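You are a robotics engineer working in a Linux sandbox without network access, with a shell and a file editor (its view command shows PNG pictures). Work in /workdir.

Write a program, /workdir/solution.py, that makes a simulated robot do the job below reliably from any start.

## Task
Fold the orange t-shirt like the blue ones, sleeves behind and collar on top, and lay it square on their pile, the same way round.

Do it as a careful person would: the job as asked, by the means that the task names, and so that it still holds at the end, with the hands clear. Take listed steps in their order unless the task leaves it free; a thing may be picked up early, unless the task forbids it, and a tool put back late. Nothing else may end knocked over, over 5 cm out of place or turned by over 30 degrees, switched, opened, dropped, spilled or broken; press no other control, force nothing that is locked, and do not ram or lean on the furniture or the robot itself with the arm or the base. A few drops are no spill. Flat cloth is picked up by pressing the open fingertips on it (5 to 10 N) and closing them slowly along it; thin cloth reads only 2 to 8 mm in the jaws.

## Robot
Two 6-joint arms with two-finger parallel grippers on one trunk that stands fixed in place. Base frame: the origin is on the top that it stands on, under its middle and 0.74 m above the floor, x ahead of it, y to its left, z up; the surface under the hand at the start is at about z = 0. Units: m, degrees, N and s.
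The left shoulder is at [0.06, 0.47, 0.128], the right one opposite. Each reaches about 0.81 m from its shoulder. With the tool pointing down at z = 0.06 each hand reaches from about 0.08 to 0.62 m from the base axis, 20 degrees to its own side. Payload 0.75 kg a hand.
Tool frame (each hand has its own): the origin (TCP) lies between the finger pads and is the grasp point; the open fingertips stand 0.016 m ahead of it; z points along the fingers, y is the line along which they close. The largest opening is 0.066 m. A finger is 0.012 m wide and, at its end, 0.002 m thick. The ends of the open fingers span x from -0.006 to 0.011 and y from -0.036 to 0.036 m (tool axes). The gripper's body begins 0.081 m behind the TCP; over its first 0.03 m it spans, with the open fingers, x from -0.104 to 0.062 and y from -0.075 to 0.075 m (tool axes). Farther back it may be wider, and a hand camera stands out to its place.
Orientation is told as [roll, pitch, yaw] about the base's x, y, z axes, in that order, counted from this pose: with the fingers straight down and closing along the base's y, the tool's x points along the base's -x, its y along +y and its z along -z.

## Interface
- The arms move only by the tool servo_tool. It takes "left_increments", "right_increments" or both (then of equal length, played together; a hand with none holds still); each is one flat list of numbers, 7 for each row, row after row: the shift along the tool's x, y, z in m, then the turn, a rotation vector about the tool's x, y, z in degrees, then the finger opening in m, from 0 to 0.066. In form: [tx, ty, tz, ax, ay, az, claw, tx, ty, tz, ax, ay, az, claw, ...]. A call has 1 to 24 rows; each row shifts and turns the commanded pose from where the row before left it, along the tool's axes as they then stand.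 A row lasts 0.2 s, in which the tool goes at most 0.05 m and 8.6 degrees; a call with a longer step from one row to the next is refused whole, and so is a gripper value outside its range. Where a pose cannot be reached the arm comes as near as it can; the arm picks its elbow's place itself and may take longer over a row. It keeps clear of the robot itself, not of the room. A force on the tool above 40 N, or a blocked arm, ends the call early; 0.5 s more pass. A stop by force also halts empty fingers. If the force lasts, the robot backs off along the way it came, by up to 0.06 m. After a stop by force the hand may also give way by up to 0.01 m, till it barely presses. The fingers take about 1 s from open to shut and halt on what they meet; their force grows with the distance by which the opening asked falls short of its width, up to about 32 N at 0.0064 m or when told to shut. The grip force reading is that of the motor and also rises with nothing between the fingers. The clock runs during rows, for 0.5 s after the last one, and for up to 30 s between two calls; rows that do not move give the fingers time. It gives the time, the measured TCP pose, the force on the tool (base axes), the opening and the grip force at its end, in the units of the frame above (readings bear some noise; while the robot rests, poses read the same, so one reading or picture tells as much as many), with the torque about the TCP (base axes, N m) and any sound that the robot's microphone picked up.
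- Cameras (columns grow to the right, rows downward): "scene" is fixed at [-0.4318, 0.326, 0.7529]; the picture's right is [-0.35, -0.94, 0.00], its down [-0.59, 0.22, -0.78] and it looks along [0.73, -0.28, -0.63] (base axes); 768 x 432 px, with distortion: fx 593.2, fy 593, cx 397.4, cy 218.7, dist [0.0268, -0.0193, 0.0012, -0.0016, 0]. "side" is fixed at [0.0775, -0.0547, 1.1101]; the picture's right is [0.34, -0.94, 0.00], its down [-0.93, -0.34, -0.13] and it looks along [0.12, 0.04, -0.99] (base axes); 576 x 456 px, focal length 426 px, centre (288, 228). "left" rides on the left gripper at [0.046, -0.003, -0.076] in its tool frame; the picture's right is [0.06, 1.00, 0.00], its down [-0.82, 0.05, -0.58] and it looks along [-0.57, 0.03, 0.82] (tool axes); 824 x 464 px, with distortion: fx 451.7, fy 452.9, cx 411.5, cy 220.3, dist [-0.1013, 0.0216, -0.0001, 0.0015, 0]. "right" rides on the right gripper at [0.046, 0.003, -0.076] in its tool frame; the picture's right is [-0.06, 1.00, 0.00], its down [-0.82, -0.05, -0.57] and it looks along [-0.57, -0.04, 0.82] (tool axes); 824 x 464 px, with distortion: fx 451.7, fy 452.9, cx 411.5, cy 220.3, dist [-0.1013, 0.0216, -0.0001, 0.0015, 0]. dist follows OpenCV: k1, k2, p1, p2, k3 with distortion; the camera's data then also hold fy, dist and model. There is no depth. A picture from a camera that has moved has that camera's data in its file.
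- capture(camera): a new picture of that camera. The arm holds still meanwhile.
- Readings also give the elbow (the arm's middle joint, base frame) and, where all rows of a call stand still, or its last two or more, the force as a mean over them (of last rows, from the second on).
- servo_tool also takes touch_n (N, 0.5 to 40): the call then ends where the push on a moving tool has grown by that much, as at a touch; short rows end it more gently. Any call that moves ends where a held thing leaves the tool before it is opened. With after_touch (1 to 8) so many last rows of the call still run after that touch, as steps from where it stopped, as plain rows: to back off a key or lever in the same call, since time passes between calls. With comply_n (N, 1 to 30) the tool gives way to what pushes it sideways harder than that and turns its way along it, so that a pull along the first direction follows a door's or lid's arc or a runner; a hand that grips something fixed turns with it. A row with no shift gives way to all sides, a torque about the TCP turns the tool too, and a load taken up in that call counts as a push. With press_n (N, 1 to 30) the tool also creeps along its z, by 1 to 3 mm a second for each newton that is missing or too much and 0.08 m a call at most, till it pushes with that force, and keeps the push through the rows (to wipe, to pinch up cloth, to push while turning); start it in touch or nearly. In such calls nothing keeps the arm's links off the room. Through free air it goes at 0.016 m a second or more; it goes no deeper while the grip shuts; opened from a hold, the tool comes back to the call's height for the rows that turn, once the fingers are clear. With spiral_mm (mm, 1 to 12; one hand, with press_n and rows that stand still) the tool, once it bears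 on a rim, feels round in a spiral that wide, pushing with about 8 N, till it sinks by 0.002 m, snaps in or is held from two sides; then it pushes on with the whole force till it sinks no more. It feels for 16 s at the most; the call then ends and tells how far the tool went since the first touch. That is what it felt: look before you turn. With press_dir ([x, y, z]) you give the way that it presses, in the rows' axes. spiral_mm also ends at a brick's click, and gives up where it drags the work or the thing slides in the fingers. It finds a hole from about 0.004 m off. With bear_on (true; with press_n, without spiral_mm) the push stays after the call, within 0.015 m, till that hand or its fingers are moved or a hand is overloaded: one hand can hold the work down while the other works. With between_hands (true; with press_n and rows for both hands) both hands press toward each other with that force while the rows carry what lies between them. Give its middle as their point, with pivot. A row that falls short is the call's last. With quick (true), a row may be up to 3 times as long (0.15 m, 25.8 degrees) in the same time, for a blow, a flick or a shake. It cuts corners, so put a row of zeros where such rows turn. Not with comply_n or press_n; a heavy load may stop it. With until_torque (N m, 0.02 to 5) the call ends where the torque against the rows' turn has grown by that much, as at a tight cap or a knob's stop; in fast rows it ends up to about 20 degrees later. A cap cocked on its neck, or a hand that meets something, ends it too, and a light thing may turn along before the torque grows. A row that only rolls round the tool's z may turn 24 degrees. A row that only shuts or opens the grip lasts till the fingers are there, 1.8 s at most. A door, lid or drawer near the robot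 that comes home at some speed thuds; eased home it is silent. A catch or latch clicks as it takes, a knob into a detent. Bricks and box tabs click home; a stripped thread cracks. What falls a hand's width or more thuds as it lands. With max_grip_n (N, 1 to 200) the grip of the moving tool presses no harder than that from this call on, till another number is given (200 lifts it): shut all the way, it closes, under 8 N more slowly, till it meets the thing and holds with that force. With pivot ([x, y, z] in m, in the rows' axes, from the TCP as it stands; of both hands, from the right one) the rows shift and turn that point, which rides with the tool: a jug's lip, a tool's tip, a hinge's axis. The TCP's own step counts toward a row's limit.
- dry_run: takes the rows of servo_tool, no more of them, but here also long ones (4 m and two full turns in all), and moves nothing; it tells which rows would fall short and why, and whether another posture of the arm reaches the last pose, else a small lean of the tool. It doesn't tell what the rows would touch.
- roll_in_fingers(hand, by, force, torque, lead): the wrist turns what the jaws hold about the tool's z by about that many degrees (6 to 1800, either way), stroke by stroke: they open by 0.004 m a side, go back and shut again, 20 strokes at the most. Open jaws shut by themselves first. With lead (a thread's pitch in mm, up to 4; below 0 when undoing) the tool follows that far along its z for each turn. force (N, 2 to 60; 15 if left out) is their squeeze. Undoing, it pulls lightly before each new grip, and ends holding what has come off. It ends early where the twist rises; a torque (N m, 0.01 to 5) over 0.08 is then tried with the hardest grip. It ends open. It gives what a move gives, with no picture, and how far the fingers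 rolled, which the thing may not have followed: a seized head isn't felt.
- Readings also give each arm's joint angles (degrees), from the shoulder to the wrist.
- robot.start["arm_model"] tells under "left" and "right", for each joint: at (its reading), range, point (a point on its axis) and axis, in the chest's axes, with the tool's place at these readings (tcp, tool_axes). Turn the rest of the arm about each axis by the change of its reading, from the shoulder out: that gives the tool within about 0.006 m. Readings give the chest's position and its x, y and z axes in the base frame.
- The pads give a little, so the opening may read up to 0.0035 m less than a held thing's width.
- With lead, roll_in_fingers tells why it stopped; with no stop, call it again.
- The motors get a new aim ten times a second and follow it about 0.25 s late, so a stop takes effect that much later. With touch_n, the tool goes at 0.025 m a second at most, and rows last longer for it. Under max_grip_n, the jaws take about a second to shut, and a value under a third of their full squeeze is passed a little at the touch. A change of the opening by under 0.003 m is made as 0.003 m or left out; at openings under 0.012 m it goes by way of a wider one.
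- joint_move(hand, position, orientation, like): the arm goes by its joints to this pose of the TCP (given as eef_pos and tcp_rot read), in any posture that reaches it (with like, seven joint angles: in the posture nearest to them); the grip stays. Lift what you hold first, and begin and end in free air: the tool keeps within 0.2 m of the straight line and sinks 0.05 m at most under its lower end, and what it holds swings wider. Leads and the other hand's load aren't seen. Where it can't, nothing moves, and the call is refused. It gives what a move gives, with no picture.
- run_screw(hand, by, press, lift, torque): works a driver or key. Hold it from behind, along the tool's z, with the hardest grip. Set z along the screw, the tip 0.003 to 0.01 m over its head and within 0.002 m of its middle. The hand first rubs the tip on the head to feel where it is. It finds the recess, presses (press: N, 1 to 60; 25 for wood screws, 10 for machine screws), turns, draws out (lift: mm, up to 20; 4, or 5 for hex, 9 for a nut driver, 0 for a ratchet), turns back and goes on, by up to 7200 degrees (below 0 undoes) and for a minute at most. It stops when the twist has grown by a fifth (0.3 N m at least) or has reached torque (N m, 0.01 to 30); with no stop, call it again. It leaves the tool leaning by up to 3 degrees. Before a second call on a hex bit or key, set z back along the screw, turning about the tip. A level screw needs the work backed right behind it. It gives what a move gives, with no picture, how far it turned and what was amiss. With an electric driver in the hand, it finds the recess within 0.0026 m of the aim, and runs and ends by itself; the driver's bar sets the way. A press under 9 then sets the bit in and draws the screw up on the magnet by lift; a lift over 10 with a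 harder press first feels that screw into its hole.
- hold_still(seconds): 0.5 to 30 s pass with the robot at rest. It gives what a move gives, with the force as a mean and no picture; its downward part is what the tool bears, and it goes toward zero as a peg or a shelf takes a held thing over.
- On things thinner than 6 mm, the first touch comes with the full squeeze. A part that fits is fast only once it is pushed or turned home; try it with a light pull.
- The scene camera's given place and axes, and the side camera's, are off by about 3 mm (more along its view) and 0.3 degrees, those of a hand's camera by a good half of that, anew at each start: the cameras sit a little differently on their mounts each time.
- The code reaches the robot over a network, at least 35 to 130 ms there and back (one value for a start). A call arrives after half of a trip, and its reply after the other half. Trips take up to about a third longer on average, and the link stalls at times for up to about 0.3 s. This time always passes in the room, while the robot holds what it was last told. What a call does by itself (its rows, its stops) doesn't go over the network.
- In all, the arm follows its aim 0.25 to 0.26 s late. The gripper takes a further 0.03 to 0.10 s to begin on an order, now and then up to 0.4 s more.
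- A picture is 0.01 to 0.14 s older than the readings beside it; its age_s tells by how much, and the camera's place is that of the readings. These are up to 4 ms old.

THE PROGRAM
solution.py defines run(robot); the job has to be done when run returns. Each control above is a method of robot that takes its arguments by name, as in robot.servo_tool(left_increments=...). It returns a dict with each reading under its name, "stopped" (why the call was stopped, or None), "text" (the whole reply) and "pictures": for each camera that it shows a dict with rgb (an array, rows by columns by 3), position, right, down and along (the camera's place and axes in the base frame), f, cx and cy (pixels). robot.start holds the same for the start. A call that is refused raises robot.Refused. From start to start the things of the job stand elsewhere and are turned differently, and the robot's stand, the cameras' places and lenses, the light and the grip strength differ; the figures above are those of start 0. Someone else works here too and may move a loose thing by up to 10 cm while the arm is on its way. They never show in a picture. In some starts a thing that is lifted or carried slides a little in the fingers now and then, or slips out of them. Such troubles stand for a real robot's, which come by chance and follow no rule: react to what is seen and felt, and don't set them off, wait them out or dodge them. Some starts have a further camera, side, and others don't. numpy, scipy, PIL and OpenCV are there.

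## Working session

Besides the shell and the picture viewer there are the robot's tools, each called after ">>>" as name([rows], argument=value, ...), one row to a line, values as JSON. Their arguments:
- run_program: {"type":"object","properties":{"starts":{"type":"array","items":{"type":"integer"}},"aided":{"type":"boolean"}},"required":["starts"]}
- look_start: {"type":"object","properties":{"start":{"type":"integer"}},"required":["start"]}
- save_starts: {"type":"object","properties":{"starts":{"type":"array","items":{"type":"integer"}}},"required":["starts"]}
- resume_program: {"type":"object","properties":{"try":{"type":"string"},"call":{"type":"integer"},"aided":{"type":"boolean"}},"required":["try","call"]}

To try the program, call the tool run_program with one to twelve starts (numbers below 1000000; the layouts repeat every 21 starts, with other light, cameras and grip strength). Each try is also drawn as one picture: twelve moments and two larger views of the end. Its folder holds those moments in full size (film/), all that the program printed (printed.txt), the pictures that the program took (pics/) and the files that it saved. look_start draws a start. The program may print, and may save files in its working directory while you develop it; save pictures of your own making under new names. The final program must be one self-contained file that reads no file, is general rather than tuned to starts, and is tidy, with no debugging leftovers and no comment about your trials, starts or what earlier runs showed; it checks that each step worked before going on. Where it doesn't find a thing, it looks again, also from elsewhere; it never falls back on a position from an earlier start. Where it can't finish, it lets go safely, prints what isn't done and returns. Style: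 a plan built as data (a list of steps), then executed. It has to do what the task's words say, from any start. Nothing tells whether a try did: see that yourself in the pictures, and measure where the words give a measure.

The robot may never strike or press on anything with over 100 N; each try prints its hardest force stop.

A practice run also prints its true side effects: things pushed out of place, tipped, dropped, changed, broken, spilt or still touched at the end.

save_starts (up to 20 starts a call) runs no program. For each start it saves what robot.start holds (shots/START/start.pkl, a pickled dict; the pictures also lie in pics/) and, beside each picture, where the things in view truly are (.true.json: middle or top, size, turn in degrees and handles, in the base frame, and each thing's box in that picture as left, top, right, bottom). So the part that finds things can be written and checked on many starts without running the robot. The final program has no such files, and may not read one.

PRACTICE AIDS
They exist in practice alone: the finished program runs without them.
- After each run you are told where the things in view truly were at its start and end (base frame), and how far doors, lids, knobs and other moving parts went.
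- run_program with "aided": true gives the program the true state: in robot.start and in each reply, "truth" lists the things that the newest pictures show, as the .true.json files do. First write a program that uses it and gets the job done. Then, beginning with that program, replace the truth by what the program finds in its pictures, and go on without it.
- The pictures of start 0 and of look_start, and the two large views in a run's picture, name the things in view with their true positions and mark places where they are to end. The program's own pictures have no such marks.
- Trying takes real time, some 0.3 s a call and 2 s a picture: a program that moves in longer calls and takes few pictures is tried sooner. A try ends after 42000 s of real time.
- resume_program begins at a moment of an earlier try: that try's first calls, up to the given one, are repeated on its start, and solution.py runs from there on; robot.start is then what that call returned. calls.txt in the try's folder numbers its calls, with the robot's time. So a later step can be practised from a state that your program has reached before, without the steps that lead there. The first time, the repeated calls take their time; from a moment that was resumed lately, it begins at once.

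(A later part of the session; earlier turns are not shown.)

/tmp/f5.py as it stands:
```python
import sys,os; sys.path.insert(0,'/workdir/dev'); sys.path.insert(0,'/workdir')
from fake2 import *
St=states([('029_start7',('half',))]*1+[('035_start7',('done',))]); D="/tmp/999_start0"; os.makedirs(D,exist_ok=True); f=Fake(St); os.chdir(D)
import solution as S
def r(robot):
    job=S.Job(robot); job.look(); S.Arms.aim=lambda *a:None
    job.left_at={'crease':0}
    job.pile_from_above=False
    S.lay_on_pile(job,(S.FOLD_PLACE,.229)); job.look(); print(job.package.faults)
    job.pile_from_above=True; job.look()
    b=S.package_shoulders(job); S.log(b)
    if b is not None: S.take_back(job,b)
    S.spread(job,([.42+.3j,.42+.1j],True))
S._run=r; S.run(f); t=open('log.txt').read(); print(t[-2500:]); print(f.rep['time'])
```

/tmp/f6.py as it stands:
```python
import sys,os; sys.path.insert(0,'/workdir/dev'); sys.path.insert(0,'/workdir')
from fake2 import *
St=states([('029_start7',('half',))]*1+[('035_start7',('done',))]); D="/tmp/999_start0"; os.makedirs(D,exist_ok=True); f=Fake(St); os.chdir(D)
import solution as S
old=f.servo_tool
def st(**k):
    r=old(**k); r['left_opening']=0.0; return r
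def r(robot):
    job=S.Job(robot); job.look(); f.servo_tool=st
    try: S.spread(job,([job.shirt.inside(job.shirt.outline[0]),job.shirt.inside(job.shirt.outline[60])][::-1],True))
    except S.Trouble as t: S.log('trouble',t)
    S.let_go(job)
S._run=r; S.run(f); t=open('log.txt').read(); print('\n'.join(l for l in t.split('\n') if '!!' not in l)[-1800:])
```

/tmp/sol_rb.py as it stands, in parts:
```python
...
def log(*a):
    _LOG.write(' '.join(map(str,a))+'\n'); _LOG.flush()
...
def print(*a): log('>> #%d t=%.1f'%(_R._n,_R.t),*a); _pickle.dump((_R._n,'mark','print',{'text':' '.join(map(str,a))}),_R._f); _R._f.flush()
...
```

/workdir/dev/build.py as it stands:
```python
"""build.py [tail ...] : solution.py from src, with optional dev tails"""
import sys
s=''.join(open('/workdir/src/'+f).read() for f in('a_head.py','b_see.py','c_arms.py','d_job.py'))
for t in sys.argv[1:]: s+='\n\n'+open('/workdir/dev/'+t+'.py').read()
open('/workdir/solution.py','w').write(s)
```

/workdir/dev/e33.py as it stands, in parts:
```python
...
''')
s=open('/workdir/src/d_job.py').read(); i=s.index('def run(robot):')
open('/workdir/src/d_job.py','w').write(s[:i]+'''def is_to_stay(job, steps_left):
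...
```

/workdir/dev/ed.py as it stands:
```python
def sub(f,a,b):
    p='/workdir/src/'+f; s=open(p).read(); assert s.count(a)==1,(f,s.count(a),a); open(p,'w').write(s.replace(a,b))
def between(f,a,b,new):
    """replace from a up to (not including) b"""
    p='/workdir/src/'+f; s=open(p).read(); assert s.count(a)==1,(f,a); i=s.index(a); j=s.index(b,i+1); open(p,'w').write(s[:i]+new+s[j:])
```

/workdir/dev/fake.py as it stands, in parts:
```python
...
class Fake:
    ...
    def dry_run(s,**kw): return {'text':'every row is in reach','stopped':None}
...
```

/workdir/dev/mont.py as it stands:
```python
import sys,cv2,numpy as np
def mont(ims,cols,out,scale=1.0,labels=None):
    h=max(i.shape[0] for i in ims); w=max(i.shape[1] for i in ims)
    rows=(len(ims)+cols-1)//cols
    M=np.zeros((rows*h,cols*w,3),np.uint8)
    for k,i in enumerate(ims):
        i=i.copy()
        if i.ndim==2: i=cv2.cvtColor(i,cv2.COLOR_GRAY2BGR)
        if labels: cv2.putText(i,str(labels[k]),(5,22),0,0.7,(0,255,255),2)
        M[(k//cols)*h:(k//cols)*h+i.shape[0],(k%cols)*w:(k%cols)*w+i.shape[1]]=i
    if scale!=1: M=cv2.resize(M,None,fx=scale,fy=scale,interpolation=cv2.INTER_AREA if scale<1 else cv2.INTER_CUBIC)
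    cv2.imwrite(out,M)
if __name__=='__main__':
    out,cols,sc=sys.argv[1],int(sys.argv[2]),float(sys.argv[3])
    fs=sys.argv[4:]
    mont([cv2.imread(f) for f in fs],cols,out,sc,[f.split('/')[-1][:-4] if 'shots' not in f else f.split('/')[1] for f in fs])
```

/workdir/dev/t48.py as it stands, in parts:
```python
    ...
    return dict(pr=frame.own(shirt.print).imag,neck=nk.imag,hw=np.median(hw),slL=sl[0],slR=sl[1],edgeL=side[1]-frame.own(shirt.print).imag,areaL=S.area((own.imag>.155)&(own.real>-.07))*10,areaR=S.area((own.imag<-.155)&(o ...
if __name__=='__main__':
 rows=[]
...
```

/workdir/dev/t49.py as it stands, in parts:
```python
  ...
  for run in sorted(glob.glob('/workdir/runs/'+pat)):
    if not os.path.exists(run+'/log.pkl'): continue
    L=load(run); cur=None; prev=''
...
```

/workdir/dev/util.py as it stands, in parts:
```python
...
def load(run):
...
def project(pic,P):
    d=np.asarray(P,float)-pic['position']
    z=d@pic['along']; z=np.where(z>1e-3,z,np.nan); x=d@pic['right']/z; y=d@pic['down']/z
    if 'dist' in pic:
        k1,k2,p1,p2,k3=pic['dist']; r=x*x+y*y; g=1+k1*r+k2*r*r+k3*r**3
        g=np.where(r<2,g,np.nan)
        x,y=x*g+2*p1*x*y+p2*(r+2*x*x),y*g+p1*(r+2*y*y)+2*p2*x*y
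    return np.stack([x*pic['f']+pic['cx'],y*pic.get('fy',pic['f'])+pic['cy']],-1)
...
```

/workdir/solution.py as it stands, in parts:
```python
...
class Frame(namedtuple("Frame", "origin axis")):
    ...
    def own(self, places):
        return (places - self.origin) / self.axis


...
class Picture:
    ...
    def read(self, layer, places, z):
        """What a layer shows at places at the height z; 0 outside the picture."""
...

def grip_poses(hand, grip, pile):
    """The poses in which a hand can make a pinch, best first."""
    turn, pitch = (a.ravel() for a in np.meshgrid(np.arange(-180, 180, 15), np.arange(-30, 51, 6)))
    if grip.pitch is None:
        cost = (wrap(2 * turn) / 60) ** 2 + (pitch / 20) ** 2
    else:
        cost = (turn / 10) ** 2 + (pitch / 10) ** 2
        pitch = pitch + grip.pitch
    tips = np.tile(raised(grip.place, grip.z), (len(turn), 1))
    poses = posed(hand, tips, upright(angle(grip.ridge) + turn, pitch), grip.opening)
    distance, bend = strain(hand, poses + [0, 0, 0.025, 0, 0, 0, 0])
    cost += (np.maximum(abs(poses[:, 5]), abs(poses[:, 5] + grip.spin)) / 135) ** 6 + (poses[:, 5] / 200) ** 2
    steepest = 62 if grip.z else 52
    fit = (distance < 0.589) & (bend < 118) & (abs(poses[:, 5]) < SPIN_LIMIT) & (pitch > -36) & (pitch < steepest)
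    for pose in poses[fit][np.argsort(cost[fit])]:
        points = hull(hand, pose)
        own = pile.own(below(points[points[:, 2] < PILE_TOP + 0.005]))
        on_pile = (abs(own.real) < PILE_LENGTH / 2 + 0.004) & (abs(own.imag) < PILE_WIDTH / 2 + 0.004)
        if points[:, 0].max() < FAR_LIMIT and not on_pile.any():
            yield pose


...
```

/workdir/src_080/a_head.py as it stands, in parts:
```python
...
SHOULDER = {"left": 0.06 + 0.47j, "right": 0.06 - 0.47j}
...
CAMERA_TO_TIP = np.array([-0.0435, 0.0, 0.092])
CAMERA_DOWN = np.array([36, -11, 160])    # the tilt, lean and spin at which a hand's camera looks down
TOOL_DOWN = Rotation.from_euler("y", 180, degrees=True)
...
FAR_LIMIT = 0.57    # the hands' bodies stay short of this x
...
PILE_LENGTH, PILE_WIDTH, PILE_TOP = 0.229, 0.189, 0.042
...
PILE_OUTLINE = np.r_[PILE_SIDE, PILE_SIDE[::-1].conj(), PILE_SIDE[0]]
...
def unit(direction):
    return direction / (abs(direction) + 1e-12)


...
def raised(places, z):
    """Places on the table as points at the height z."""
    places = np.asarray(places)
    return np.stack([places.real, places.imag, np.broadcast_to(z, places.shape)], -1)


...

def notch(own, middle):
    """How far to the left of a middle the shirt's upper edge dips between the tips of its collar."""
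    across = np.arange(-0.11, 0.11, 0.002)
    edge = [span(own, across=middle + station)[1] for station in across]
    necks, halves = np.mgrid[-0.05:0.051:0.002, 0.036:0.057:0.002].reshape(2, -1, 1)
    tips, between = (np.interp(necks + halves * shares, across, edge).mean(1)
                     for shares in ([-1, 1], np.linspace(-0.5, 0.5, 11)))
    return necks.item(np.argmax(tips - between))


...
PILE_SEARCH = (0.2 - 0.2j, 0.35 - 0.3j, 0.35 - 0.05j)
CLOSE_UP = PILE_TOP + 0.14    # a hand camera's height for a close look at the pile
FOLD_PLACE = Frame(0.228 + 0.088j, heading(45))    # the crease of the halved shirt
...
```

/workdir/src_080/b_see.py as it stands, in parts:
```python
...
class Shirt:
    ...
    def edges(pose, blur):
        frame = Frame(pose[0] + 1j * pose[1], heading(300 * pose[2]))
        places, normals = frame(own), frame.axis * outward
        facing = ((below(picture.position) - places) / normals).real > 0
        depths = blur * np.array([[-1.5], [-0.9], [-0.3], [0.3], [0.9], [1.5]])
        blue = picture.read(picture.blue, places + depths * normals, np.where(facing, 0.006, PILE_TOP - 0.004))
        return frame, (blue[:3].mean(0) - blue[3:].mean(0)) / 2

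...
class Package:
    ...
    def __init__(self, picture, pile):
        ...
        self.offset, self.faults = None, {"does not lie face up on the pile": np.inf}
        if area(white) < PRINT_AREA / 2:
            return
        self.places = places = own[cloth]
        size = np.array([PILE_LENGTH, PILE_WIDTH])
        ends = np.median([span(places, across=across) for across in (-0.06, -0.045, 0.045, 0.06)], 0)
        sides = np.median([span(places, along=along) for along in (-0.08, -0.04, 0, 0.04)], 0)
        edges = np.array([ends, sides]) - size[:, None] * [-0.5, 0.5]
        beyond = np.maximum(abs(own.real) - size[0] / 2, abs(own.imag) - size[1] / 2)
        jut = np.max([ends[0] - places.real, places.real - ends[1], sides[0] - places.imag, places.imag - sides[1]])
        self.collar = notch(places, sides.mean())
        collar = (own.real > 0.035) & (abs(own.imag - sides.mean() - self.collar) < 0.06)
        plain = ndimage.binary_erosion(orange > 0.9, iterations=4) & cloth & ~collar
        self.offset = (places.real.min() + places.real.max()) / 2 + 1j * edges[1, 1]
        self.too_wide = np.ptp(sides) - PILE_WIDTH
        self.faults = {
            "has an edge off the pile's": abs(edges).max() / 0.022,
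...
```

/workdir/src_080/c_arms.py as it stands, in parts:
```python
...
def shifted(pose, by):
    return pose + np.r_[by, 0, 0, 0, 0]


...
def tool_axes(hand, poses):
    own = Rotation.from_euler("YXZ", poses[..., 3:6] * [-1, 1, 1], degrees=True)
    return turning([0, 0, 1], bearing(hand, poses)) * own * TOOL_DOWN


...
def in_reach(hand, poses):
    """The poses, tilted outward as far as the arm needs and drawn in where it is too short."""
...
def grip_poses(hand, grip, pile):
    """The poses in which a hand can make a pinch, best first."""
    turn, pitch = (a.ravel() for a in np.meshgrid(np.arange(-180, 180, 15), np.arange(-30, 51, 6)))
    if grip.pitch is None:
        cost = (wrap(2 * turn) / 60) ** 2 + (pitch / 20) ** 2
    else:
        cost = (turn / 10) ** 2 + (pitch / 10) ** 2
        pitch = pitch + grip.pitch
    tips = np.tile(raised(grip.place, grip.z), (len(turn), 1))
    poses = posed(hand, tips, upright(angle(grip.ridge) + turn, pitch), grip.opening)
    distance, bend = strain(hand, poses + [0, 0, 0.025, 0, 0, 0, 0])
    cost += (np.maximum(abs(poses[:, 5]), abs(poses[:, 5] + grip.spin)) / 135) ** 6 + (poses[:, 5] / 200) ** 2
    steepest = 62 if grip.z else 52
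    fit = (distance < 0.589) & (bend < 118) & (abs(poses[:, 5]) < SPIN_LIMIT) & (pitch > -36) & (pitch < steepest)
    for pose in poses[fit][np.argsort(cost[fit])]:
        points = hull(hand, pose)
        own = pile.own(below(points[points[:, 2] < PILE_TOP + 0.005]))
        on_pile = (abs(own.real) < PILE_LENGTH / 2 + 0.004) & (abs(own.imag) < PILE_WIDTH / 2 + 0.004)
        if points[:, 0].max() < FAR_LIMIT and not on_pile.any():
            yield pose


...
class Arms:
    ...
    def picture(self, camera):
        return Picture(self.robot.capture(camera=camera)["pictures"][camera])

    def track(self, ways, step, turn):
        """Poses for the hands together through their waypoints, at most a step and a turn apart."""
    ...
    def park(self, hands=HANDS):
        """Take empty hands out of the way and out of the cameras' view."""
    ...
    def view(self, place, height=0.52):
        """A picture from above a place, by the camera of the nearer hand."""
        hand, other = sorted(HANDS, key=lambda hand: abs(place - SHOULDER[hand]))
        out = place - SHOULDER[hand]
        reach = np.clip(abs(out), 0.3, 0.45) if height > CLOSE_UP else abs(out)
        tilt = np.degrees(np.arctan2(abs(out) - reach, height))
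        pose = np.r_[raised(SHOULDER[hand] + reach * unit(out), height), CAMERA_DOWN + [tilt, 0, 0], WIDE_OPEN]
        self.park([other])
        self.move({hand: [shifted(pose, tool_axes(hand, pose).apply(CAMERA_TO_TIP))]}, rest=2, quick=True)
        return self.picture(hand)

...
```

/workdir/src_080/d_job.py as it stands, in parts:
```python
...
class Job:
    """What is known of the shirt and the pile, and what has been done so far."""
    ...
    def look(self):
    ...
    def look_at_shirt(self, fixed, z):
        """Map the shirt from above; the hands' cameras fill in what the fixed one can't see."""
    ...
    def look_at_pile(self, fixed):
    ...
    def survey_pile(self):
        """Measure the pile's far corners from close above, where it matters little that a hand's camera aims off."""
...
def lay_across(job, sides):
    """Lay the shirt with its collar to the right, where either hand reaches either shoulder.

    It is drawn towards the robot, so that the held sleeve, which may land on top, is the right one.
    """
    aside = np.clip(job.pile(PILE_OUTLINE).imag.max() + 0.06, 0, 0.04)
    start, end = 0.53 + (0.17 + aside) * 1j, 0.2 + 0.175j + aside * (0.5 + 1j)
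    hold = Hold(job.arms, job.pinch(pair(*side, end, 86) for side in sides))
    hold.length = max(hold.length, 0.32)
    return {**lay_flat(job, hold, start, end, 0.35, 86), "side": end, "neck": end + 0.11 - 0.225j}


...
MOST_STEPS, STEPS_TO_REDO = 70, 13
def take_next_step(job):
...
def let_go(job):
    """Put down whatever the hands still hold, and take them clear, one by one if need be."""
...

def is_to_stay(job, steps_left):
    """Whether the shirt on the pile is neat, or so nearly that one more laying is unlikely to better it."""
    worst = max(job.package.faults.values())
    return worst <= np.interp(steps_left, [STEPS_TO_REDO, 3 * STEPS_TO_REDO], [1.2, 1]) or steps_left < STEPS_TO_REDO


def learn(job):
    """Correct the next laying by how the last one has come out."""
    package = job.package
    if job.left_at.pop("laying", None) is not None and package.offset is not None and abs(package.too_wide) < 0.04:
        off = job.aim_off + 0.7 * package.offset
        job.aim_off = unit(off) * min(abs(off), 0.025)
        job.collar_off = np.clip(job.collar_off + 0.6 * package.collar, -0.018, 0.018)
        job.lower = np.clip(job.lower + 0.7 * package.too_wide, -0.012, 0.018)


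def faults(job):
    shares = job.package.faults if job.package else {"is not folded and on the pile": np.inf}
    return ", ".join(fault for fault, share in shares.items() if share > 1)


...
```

View /workdir/view/a.png

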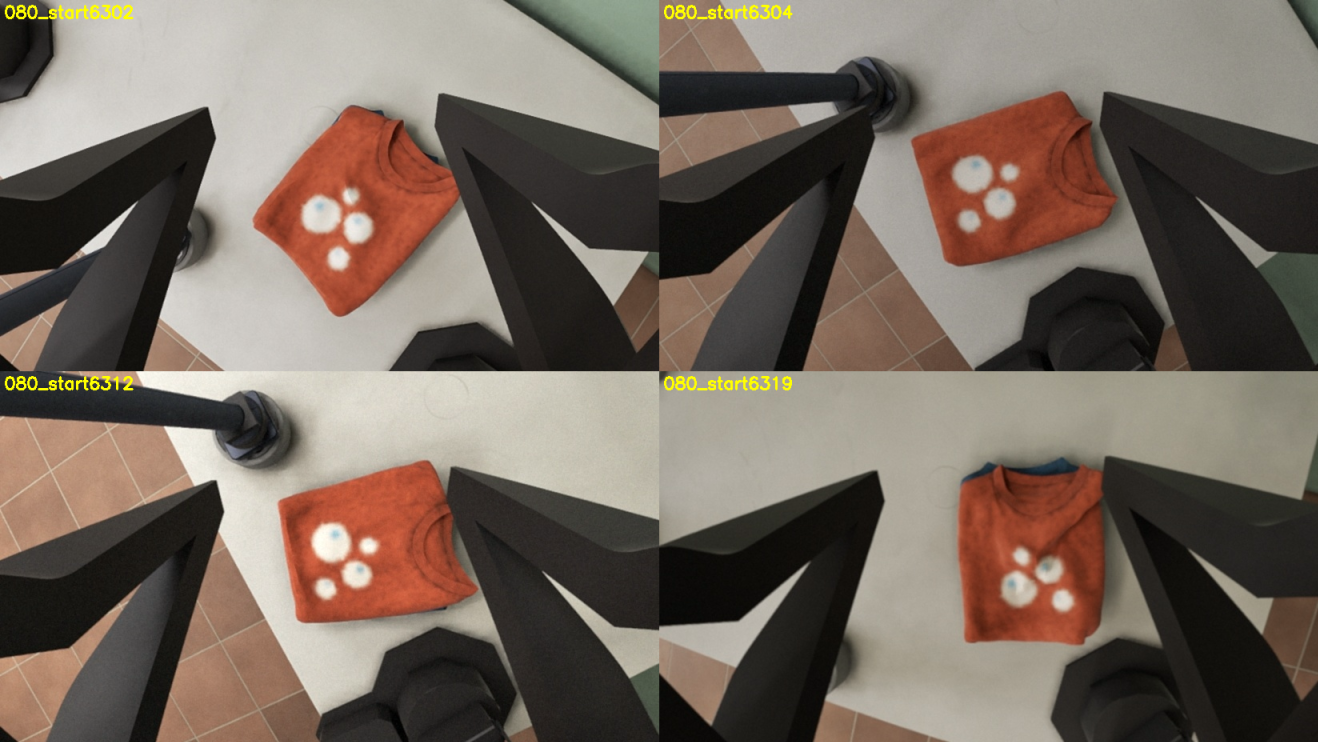

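```bash
cd /workdir/dev; cat > t64.py <<'E'
from util import *
sys.path.insert(0,'/workdir'); import solution as S
out=pickle.load(open('/tmp/handj.pkl','rb'))
def nominal(hand,place,height=.52,down=S.CAMERA_DOWN):
    out = place - S.SHOULDER[hand]
    reach = np.clip(abs(out), 0.3, 0.45) if height > S.CLOSE_UP else abs(out)
    tilt = np.degrees(np.arctan2(abs(out) - reach, height))
    pose = np.r_[S.raised(S.SHOULDER[hand] + reach * S.unit(out), height), down + [tilt, 0, 0], .066]
    ax=S.tool_axes(hand,pose); s=-1 if hand=='right' else 1
    tip=S.shifted(pose,ax.apply(S.CAMERA_TO_TIP))
    return dict(position=pose[:3],right=ax.apply([.06*s,1,0]),down=ax.apply([-.82,.05*s,-.575]),along=ax.apply([-.57,.035*s,.82]),f=452,cx=411.5,cy=220.3),tip
for name,n,p,pv in out:
    c=S.raised(pv[0],.05); nom,tip=nominal('right',pv[0])
    print(name,n,'read',project(p,c).round(),'nominal',project(nom,c).round(),'campos err',np.round((np.array(p['position'])-nom['position'])*1e3),'in_reach',np.round(S.in_reach('right',tip[None])[0]-tip,3)[[0,1,3]])
E
python3 t64.py
```

```text
080_start6302 598 read [440. 237.] nominal [453. 237.] campos err [13. -0. -1.] in_reach [0. 0. 0.]
080_start6302 714 read [445. 237.] nominal [453. 237.] campos err [11.  2. -1.] in_reach [0. 0. 0.]
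080_start6304 207 read [452. 234.] nominal [455. 241.] campos err [1. 3. 0.] in_reach [0. 0. 0.]
080_start6312 235 read [471. 219.] nominal [455. 241.] campos err [-26.   2.  -0.] in_reach [0. 0. 0.]
080_start6312 365 read [472. 220.] nominal [455. 241.] campos err [-25.   4.   0.] in_reach [0. 0. 0.]
080_start6312 799 read [473. 220.] nominal [455. 241.] campos err [-28.   6.   0.] in_reach [0. 0. 0.]
080_start6318 436 read [444. 233.] nominal [455. 240.] campos err [ 7. -4.  1.] in_reach [0. 0. 0.]
080_start6319 460 read [469. 205.] nominal [454. 237.] campos err [-18.  21.   1.] in_reach [0. 0. 0.]
080_start6319 564 read [470. 208.] nominal [454. 237.] campos err [-17.  21.   0.] in_reach [0. 0. 0.]
080_start6319 703 read [468. 206.] nominal [454. 237.] campos err [-17.  20.   1.] in_reach [0. 0. 0.]
080_start6320 187 read [455. 231.] nominal [455. 240.] campos err [-4.  3.  0.] in_reach [0. 0. 0.]
```

```bash
cd /workdir/dev; cat >> t64.py <<'E'
for down in ([36,-11,160],[36,-16,160],[36,-6,160],[38,-16,160],[39,-16,160],[39,-15,160],[40,-15,160]):
    print(down,[project(nominal(h,pl,down=np.array(down))[0],S.raised(pl,.05)).round() for h,pl in (('right',.2-.22j),('right',.07-.22j),('left',.3+.2j))])
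E
python3 t64.py | tail -7
```

```text
[36, -11, 160] [array([454., 238.]), array([455., 241.]), array([420., 239.])]
[36, -16, 160] [array([425., 253.]), array([427., 256.]), array([391., 251.])]
[36, -6, 160] [array([484., 225.]), array([485., 228.]), array([451., 229.])]
[38, -16, 160] [array([433., 267.]), array([434., 270.]), array([397., 266.])]
[39, -16, 160] [array([437., 274.]), array([438., 277.]), array([400., 273.])]
[39, -15, 160] [array([442., 271.]), array([444., 274.]), array([405., 271.])]
[40, -15, 160] [array([446., 278.]), array([447., 281.]), array([408., 278.])]
```

```bash
cd /workdir; cat > /tmp/e50.py <<'E'
import sys; sys.path.insert(0,'/workdir/dev')
from ed import *
import os; os.chdir('/workdir')
E
cat dev/ed.py; cd dev; cat > t65.py <<'E'
import glob,pickle,sys,numpy as np
src=open('/workdir/solution.py').read()
def mod(m):
    g={'__name__':'m'}; exec(src.replace('PILE_LENGTH / 2 + 0.004','PILE_LENGTH / 2 + %g'%m).replace('PILE_WIDTH / 2 + 0.004','PILE_WIDTH / 2 + %g'%m),g); return g
M={m:mod(m) for m in (.004,.015,.025,.035)}; tot=0
for run in sorted(glob.glob('/workdir/runs/0[678]*_start*')):
    try: f=open(run+'/log.pkl','rb')
    except OSError: continue
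    last=None
    while True:
        try: n,name,kw,d=pickle.load(f)
        except EOFError: break
        if name!='mark': continue
        if kw=='look': pile=d['pile']; fresh=True
        if kw=='print': last=d['text']
        if kw=='grips' and fresh:
            fresh=False
            for h,g in d['grips'].items():
                if len(g)!=7 or g[6]>0: continue
                tot+=1; S=M[.004]; o=S['Frame'](*pile).own(g[0]); gap=max(abs(o.real)-.1145,abs(o.imag)-.0945)
                if gap>.13: continue
                ps=[next(S['grip_poses'](h,S['Grip'](*g),S['Frame'](*pile)),None) for S in M.values()]
                if any(p is None or ps[0] is None or abs(p-ps[0]).max()>1 for p in ps[1:]): print(run[-13:],n,last[:14],h,'gap %.3f'%gap,[None if p is None else p[3:6].round().tolist() for p in ps])
print(tot)
E
timeout 550 python3 t65.py
```

```text
def sub(f,a,b):
    p='/workdir/src/'+f; s=open(p).read(); assert s.count(a)==1,(f,s.count(a),a); open(p,'w').write(s.replace(a,b))
def between(f,a,b,new):
    """replace from a up to (not including) b"""
    p='/workdir/src/'+f; s=open(p).read(); assert s.count(a)==1,(f,a); i=s.index(a); j=s.index(b,i+1); open(p,'w').write(s[:i]+new+s[j:])
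/061_start111 260 spread it face right gap 0.066 [[-0.0, -0.0, -47.0], [-0.0, -0.0, -47.0], [-0.0, -0.0, -47.0], [-4.0, 4.0, -47.0]]
/061_start112 72 turn it over right gap 0.048 [[0.0, 0.0, 17.0], [0.0, 0.0, 17.0], [-6.0, -2.0, 17.0], [0.0, 0.0, 47.0]]
/061_start112 229 spread it face right gap 0.029 [[-0.0, -6.0, -93.0], [-3.0, -5.0, -123.0], None, None]
/061_start112 249 fold the hem b right gap 0.032 [[0.0, 0.0, 24.0], [0.0, 0.0, 24.0], [0.0, 0.0, 24.0], None]
/061_start116 62 open it by hem right gap 0.042 [[-0.0, 0.0, -0.0], [-0.0, 0.0, -0.0], [-0.0, 0.0, -0.0], None]
072_start2102 486 spread it face left gap 0.065 [[15.0, 10.0, 33.0], [15.0, 10.0, 33.0], [15.0, 10.0, 33.0], [17.0, 6.0, 19.0]]
072_start2102 508 spread it face left gap 0.065 [[15.0, 10.0, 33.0], [15.0, 10.0, 33.0], [15.0, 10.0, 33.0], [17.0, 6.0, 18.0]]
072_start2102 508 spread it face right gap 0.064 [[-0.0, -0.0, -85.0], [-0.0, -0.0, -85.0], [-0.0, -0.0, -85.0], [-7.0, 10.0, -54.0]]
072_start2102 529 spread it face right gap 0.035 [[-4.0, 5.0, -49.0], [-17.0, 6.0, -18.0], None, None]
072_start2107 74 open it by hem right gap 0.051 [[0.0, 0.0, -1.0], [0.0, 0.0, -1.0], [0.0, 0.0, 14.0], [-11.0, -6.0, 28.0]]
072_start2107 174 spread it face right gap 0.062 [[-0.0, -0.0, -65.0], [-0.0, -0.0, -65.0], [-0.0, -0.0, -65.0], [2.0, -12.0, -80.0]]
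072_start2107 423 fold the hem b right gap 0.050 [[5.0, 3.0, 26.0], [5.0, 3.0, 26.0], [5.0, 3.0, 26.0], [6.0, 1.0, 11.0]]
073_start4207 203 spread it face right gap 0.050 [[-0.0, -0.0, -59.0], [-0.0, -0.0, -59.0], [0.0, -12.0, -89.0], [-3.0, -5.0, -119.0]]
073_start4207 453 spread it face right gap 0.061 [[0.0, -0.0, -57.0], [0.0, -0.0, -57.0], [0.0, -0.0, -57.0], [1.0, -12.0, -87.0]]
073_start4214 222 spread it face right gap 0.059 [[0.0, -0.0, -73.0], [0.0, -0.0, -73.0], [0.0, -0.0, -73.0], [1.0, -18.0, -88.0]]
073_start4214 629 spread it face right gap 0.050 [[-0.0, -0.0, -63.0], [-0.0, -0.0, -63.0], [-8.0, 9.0, -47.0], [-0.0, 0.0, -18.0]]
080_start6307 108 spread it face right gap 0.027 [[1.0, -12.0, -88.0], [-15.0, -26.0, -121.0], None, None]
1785
```

```bash
cd /workdir; cat > dev/e50.py <<'E'
from ed import *
sub('a_head.py','np.array([36, -11, 160])','np.array([36, -17, 160])')
sub('a_head.py','CLOSE_UP = PILE_TOP + 0.14',"PILE_CLEARANCE = 0.025    # kept by a hand that pinches beside the pile\nCLOSE_UP = PILE_TOP + 0.14")
sub('c_arms.py','''        on_pile = (abs(own.real) < PILE_LENGTH / 2 + 0.004) & (abs(own.imag) < PILE_WIDTH / 2 + 0.004)
        if points[:, 0].max() < FAR_LIMIT and not on_pile.any():''','''        if points[:, 0].max() < FAR_LIMIT and (beyond_pile(own) > PILE_CLEARANCE).all():''')
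sub('a_head.py','''def notch(own, middle):''','''def beyond_pile(own):
    """How far points in the pile's frame lie outside its edges."""
    return np.maximum(abs(own.real) - PILE_LENGTH / 2, abs(own.imag) - PILE_WIDTH / 2)


def notch(own, middle):''')
sub('b_see.py','beyond = np.maximum(abs(own.real) - size[0] / 2, abs(own.imag) - size[1] / 2)','beyond = beyond_pile(own)')
sub('c_arms.py','if height > CLOSE_UP else abs(out)','if height > CLOSE_UP else max(abs(out), 0.19)')
sub('d_job.py','''    aside = np.clip(job.pile(PILE_OUTLINE).imag.max() + 0.06, 0, 0.04)
    start, end = 0.53 + (0.17 + aside) * 1j, 0.2 + 0.175j + aside * (0.5 + 1j)''','''    aside = np.clip(job.pile(PILE_OUTLINE).imag.max() + 0.06, 0, 0.06)
    start, end = 0.53 + (0.17 + 0.75 * aside) * 1j, 0.2 + 0.175j + aside * (0.5 + 1j)''')
between('d_job.py','def is_to_stay(','def learn(','')
s=open('/workdir/src/d_job.py').read()
s=s[:s.index('def faults(job):')]+'''def allowance(steps_left):
    """How much of its limits a laying may use up and stay: the more, the fewer steps are left to better it."""
    return np.interp(steps_left, [STEPS_TO_REDO, MOST_STEPS - STEPS_TO_REDO], [1.2, 0.85], left=np.inf)


def faults(job, allowed):
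    shares = job.package.faults if job.package else {"is not folded and on the pile": np.inf}
    return ", ".join(fault for fault, share in shares.items() if share > allowed)


def run(robot):
    job = Job(robot)
    for steps_left in range(MOST_STEPS, -1, -1):
        try:
            job.look()
            to_better = job.package and faults(job, allowance(steps_left))
            if not steps_left or job.package and not to_better:
                break
            if to_better:
                print(f"  the shirt {to_better}")
                learn(job)
            take_next_step(job)
        except (Trouble, robot.Refused) as trouble:
            print(f"  {trouble}")
            let_go(job)
    undone = faults(job, 1)
    print(f"Not done: the shirt {undone}." if undone else "The shirt lies folded on the pile.")
'''
open('/workdir/src/d_job.py','w').write(s)
E
cd dev && python3 e50.py && cd .. && cat > dev/vb2.py <<'E'
def _bench(robot):
    job=Job(robot); job.cameras=['scene']; arms=job.arms
    arms.park(); job.look_at_pile({'scene':arms.picture('scene')}); print('pile',job.pile)
    class Dry(Exception): pass
    def dry(place,*a):
        old=arms.move
        def mv(ways,**k):
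            rows=arms.rows(arms.track(ways,0.09,18),10)
            t=robot.dry_run(**{n:p[:24].ravel().tolist() for n,p in rows.items()})['text']
            if 'every row' not in t: print('dry fail',np.round(place,3),a)
            raise Dry
        arms.move=mv
        try: arms.view(place,*a)
        except Dry: pass
        arms.move=old
    for x in (.0,.1,.2,.3,.4,.55):
        for y in (-.35,-.25,-.15,-.05,.05,.15,.25,.35,.45): dry(x+1j*y)
    for x in (.1,.15,.2,.3,.4):
        for y in (-.38,-.33,-.28,-.2,-.1,-.02): dry(x+1j*y,CLOSE_UP)
    job.survey_pile()
    job.look_at_shirt({'scene':arms.picture('scene')},.005); arms.park()
_run=_bench
E
python3 dev/build.py tail vb2; python3 -c "import ast;ast.parse(open('solution.py').read())"
```

```text
(no output)
```

>>> resume_program(try="080_start6312", call=1)

```text
start 6312: the program ran to its end; ended at 34 s after 100 calls; force stops 0; side effects: none; picture: runs/082_start6312/film.png
truly, at the start (base frame, m): orange t-shirt middle [0.187, 0.094, 0.028], its own corners (two of the hem, then the upper outer ends) [[0.145, 0.065, 0.002], [0.167, 0.123, 0.002], [0.129, 0.144, 0.01], [0.2, 0.027, 0.001]], the middle of its top edge [0.247, 0.113, 0.015], 20% lying open; shallow washing basket middle [0.43, 0.6, 0.03], turned -90.0 degrees; folded blue t-shirt middle [0.071, -0.226, 0.031], turned -111.0 degrees
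truly, at the end (base frame, m): orange t-shirt middle [0.187, 0.094, 0.028], its own corners (two of the hem, then the upper outer ends) [[0.145, 0.065, 0.002], [0.167, 0.123, 0.002], [0.129, 0.144, 0.01], [0.2, 0.027, 0.001]], the middle of its top edge [0.247, 0.113, 0.015], 20% lying open; shallow washing basket middle [0.43, 0.6, 0.03], turned -90.0 degrees
```

```bash
cd /workdir; cut -c1-260 runs/082_start6312/log.txt; cd dev; cat > t66.py <<'E'
from util import *
L=load('/workdir/runs/'+sys.argv[1]); ims=[];labs=[]
for n,name,kw,d in L:
    if name=='capture' and kw['camera'] in('left','right'): ims.append(d['pictures'][kw['camera']]['rgb'][...,::-1]); labs.append('%d %s'%(n,kw['camera']))
mont(ims,3,'../view/a.png',.6,labs)
E
python3 t66.py 082_start6312
```

```text
>> #4 t=4.0 pile Frame(origin=np.complex128(0.05992858265489054-0.20720465735518456j), axis=np.complex128(0.9288082442459239-0.37056071758998443j))
  !! #11 dry_run: left hand would fall short: row 4, 5 (row 4: joint 5 at its end (1 is at the shoulder); short by 0.026 m and 12.0 degrees; another posture of the arm reaches the last pose)
>> #11 t=4.0 dry fail 0.25j ()
  !! #12 dry_run: left hand would fall short: row 3, 4, 5, 6, 7 (row 3: joint 5 at its end (1 is at the shoulder); short by 0.009 m and 1.0 degrees; another posture of the arm reaches the last pose)
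>> #12 t=4.0 dry fail 0.35j ()
  !! #13 dry_run: left hand would fall short: row 6, 7, 8, 9, 10, 11, 12, 13, 14, 15, 16, 17, 18, 19 (row 6: joint 5 at its end (1 is at the shoulder); short by 0.006 m and 3.0 degrees; another posture of the arm reaches the last pose)
>> #13 t=4.0 dry fail 0.45j ()
    view (0.11-0.329j) (0.18200000000000002,)
    shift (18-6j) agree 0.97
    view (0.18-0.154j) (0.18200000000000002,)
    shift (6-12j) agree 0.98
    view (0.07-0.221j) ()
    surveyed (0.07-0.221j) -18.9 None
    view (0.218+0.096j) ()
```

View /workdir/view/a.png

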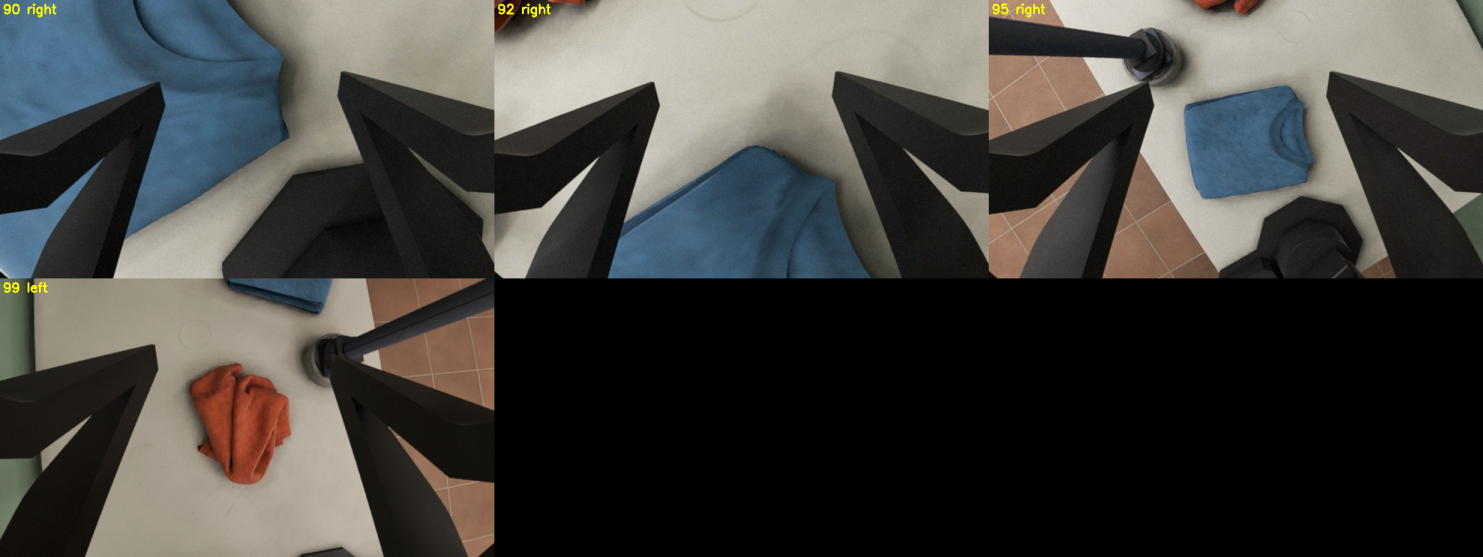

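```bash
cd /workdir; cat > dev/e51.py <<'E'
from ed import *
between('d_job.py','        self.pile_in_view = None','    def look(self):','''        self.pile_from_above = False    # whether the side camera shows all of the pile
        self.pile_in_view = None        # the pile in a hand's picture, where it doesn't
        self.taken = []      # the steps begun since the last fresh beginning
        self.left_at = {}    # where the last finished step left which part of the shirt
        self.draws = 0       # times drawn out in a row
        self.missed = []     # places where a pinch caught nothing
        self.aim_off = 0     # how far off the aim on the pile has turned out to be
        self.collar_off = 0  # how far left of its aim the collar has come to lie
        self.lower = 0       # how much lower the way over the pile has to run for the right width

''')
E
cd dev && python3 e51.py; cd ..; python3 dev/build.py; awk 'length>120{print FILENAME":"FNR": "length}' solution.py; python3 -m pyflakes solution.py 2>&1 | head; python3 - <<'E'
import re,ast
s=open('/workdir/solution.py').read()
t=ast.parse(s)
names=[n.name for n in ast.walk(t) if isinstance(n,(ast.FunctionDef,ast.ClassDef))]
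for n in t.body:
    if isinstance(n,ast.Assign):
        names+=[x.id for x in ast.walk(n.targets[0]) if isinstance(x,ast.Name)]
print('unused:',[n for n in set(names) if len(re.findall(r'\b'+n+r'\b',s))<2])
print(len(s.split('\n')),'lines'); print(re.findall(r'open\(|pickle|\.json|truth',s))
E
sed -n '/^# -* the plan/,$p' solution.py
```

```text
python3.13: No module named pyflakes
unused: ['__call__']
1324 lines
['open(', 'open(']
# ---------------------------------------------------------------- the plan

# After each look the last step is taken whose `find` gives something and that has tries left.
Step = namedtuple("Step", "name find act tries")
PLAN = [
    Step("draw the shirt out", tips, draw_out, 1),
    Step("open it by its ends", long_ends, open_by_ends, 2),
    Step("lay it across by a shoulder", open_sides, lay_across, 2),
    Step("open it by hem and sleeve", diagonals, open_by_ends, 2),
    Step("turn it over", side_to_turn, lay_across, 2),
    Step("spread it face up", shoulders, spread, 5),
    Step("fold the hem behind", spread_frame, fold_hem_behind, 3),
    Step("lay it on the pile with the sleeves behind", halved_frame, lay_on_pile, 3),
    Step("take it back off the pile", package_shoulders, take_back, 2),
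]
MOST_STEPS, STEPS_TO_REDO = 70, 13


def take_next_step(job):
    for step in reversed(PLAN):
        found = step.find(job) if job.taken.count(step) < step.tries else None
        if found is None:
            continue
        print(step.name)
        job.taken.append(step)
        try:
            job.left_at = step.act(job, found)
        except OutOfReach as trouble:
            print(f"  {trouble}")
            continue
        job.draws = job.draws + 1 if step is PLAN[0] else 0
        return


def put_down(job):
    """Lay the shirt out long with a hand that still holds it up."""
    arms = job.arms
    carrier = [hand for hand in HANDS if arms.holds(hand) and arms.sent[hand][2] > 0.06][:1]
    others = [hand for hand in HANDS if hand not in carrier and not arms.is_parked(hand)]
    if others:
        arms.release(others, 0.035)
        arms.park(others)
    if carrier:
        job.left_at = {}
        job.left_at, job.draws = trail(arms, *carrier), 1


def let_go(job):
    """Put down whatever the hands still hold, and take them clear, one by one if need be."""
    arms = job.arms
    for move in [lambda: put_down(job)] + [lambda hand=hand: arms.park([hand]) for hand in 2 * HANDS]:
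        try:
            move()
        except (Trouble, arms.robot.Refused) as trouble:
            print(f"  while letting go: {trouble}")


def learn(job):
    """Correct the next laying by how the last one has come out."""
    package = job.package
    if job.left_at.pop("laying", None) is not None and package.offset is not None and abs(package.too_wide) < 0.04:
        off = job.aim_off + 0.7 * package.offset
        job.aim_off = unit(off) * min(abs(off), 0.025)
        job.collar_off = np.clip(job.collar_off + 0.6 * package.collar, -0.018, 0.018)
        job.lower = np.clip(job.lower + 0.7 * package.too_wide, -0.012, 0.018)


def allowance(steps_left):
    """How much of its limits a laying may use up and stay: the more, the fewer steps are left to better it."""
    return np.interp(steps_left, [STEPS_TO_REDO, MOST_STEPS - STEPS_TO_REDO], [1.2, 0.85], left=np.inf)


def faults(job, allowed):
    shares = job.package.faults if job.package else {"is not folded and on the pile": np.inf}
    return ", ".join(fault for fault, share in shares.items() if share > allowed)


def run(robot):
    job = Job(robot)
    for steps_left in range(MOST_STEPS, -1, -1):
        try:
            job.look()
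            to_better = job.package and faults(job, allowance(steps_left))
            if not steps_left or job.package and not to_better:
                break
            if to_better:
                print(f"  the shirt {to_better}")
                learn(job)
            take_next_step(job)
        except (Trouble, robot.Refused) as trouble:
            print(f"  {trouble}")
            let_go(job)
    undone = faults(job, 1)
    print(f"Not done: the shirt {undone}." if undone else "The shirt lies folded on the pile.")
```

```bash
cd /workdir; python3 dev/build.py tail; python3 dev/fake2.py | grep -E '>>|Error|Trace' | awk '{$2="";$3="";print}' | sort | uniq -c; for f in /tmp/f5.py /tmp/f6.py; do [ -f $f ] && (echo "-- $f"; timeout 250 python3 $f 2>&1 | grep -E '>>|Error|Trace|FAULTS' | tail -6 | cut -c1-160); done; python3 dev/build.py; rm -rf src_083; cp -r src src_083; cp solution.py /workdir/src_083/solution_clean.py; md5sum solution.py
```

```text
      1 >>   Not done: the shirt is not folded and on the pile.
     66 >>   draw the shirt out
      1 >>   lay it across by a shoulder
      1 >>   open it by hem and sleeve
     60 >>   open it by its ends
     59 >>   the place to pinch is out of reach
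      1 >>   turn it over
-- /tmp/f5.py
Traceback (most recent call last):
ValueError: not enough values to unpack (expected 3, got 2)
-- /tmp/f6.py
1dd9cfb1856b14d44607df248c4a8bb9  solution.py
```

```bash
cd /workdir; cat /tmp/f5.py | head -40; echo ------; cat /tmp/f6.py | head -30; cp solution.py /tmp/clean.py; python3 dev/build.py tail; python3 /tmp/f5.py 2>&1 | tail -8 | cut -c1-200; python3 /tmp/f6.py 2>&1 | tail -8 | cut -c1-200; python3 dev/build.py
```

```text
import sys,os; sys.path.insert(0,'/workdir/dev'); sys.path.insert(0,'/workdir')
from fake2 import *
St=states([('029_start7',('half',))]*1+[('035_start7',('done',))]); D="/tmp/999_start0"; os.makedirs(D,exist_ok=True); f=Fake(St); os.chdir(D)
import solution as S
def r(robot):
    job=S.Job(robot); job.look(); S.Arms.aim=lambda *a:None
    job.left_at={'crease':0}
    job.pile_from_above=False
    S.lay_on_pile(job,(S.FOLD_PLACE,.229)); job.look(); print(job.package.faults)
    job.pile_from_above=True; job.look()
    b=S.package_shoulders(job); S.log(b)
    if b is not None: S.take_back(job,b)
    S.spread(job,([.42+.3j,.42+.1j],True))
S._run=r; S.run(f); t=open('log.txt').read(); print(t[-2500:]); print(f.rep['time'])
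------
import sys,os; sys.path.insert(0,'/workdir/dev'); sys.path.insert(0,'/workdir')
from fake2 import *
St=states([('029_start7',('half',))]*1+[('035_start7',('done',))]); D="/tmp/999_start0"; os.makedirs(D,exist_ok=True); f=Fake(St); os.chdir(D)
import solution as S
old=f.servo_tool
def st(**k):
    r=old(**k); r['left_opening']=0.0; return r
def r(robot):
    job=S.Job(robot); job.look(); f.servo_tool=st
    try: S.spread(job,([job.shirt.inside(job.shirt.outline[0]),job.shirt.inside(job.shirt.outline[60])][::-1],True))
    except S.Trouble as t: S.log('trouble',t)
    S.let_go(job)
S._run=r; S.run(f); t=open('log.txt').read(); print('\n'.join(l for l in t.split('\n') if '!!' not in l)[-1800:])
  File "<string>", line 67, in run
  File "/tmp/f5.py", line 9, in r
    S.lay_on_pile(job,(S.FOLD_PLACE,.229)); job.look(); print(job.package.faults)
    ~~~~~~~~~~~~~^^^^^^^^^^^^^^^^^^^^^^^^^
  File "/workdir/solution.py", line 1188, in lay_on_pile
    frame, length, neck = found
    ^^^^^^^^^^^^^^^^^^^
ValueError: not enough values to unpack (expected 3, got 2)
#16 t=9.6 real=0 grips 
    press #16 t=9.6 left [ 0.321  0.033 -0.002] [0. 0. 1.] err [-0. -0. -0.] F [0, 0, 12.0] op 0.0 30
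#26 t=16.8 real=0 grips 
    press #26 t=16.8 left [ 0.328  0.04  -0.035] [0. 0. 1.] err [-0. -0. -0.] F [0, 0, 12.0] op 0.0 30
    lost #28 t=18.2 left [ 0.328  0.04  -0.021] [0. 0. 1.] err [-0. -0. -0.] F [0, 0, 12.0] op 0.0 30
    lost #28 t=18.2 right [0.155 0.184 0.013] [  28.   12. -159.] err [-0. -0.  0.] F [0, 0, 0] op 0.003 30
trouble the left hand holds no cloth
```

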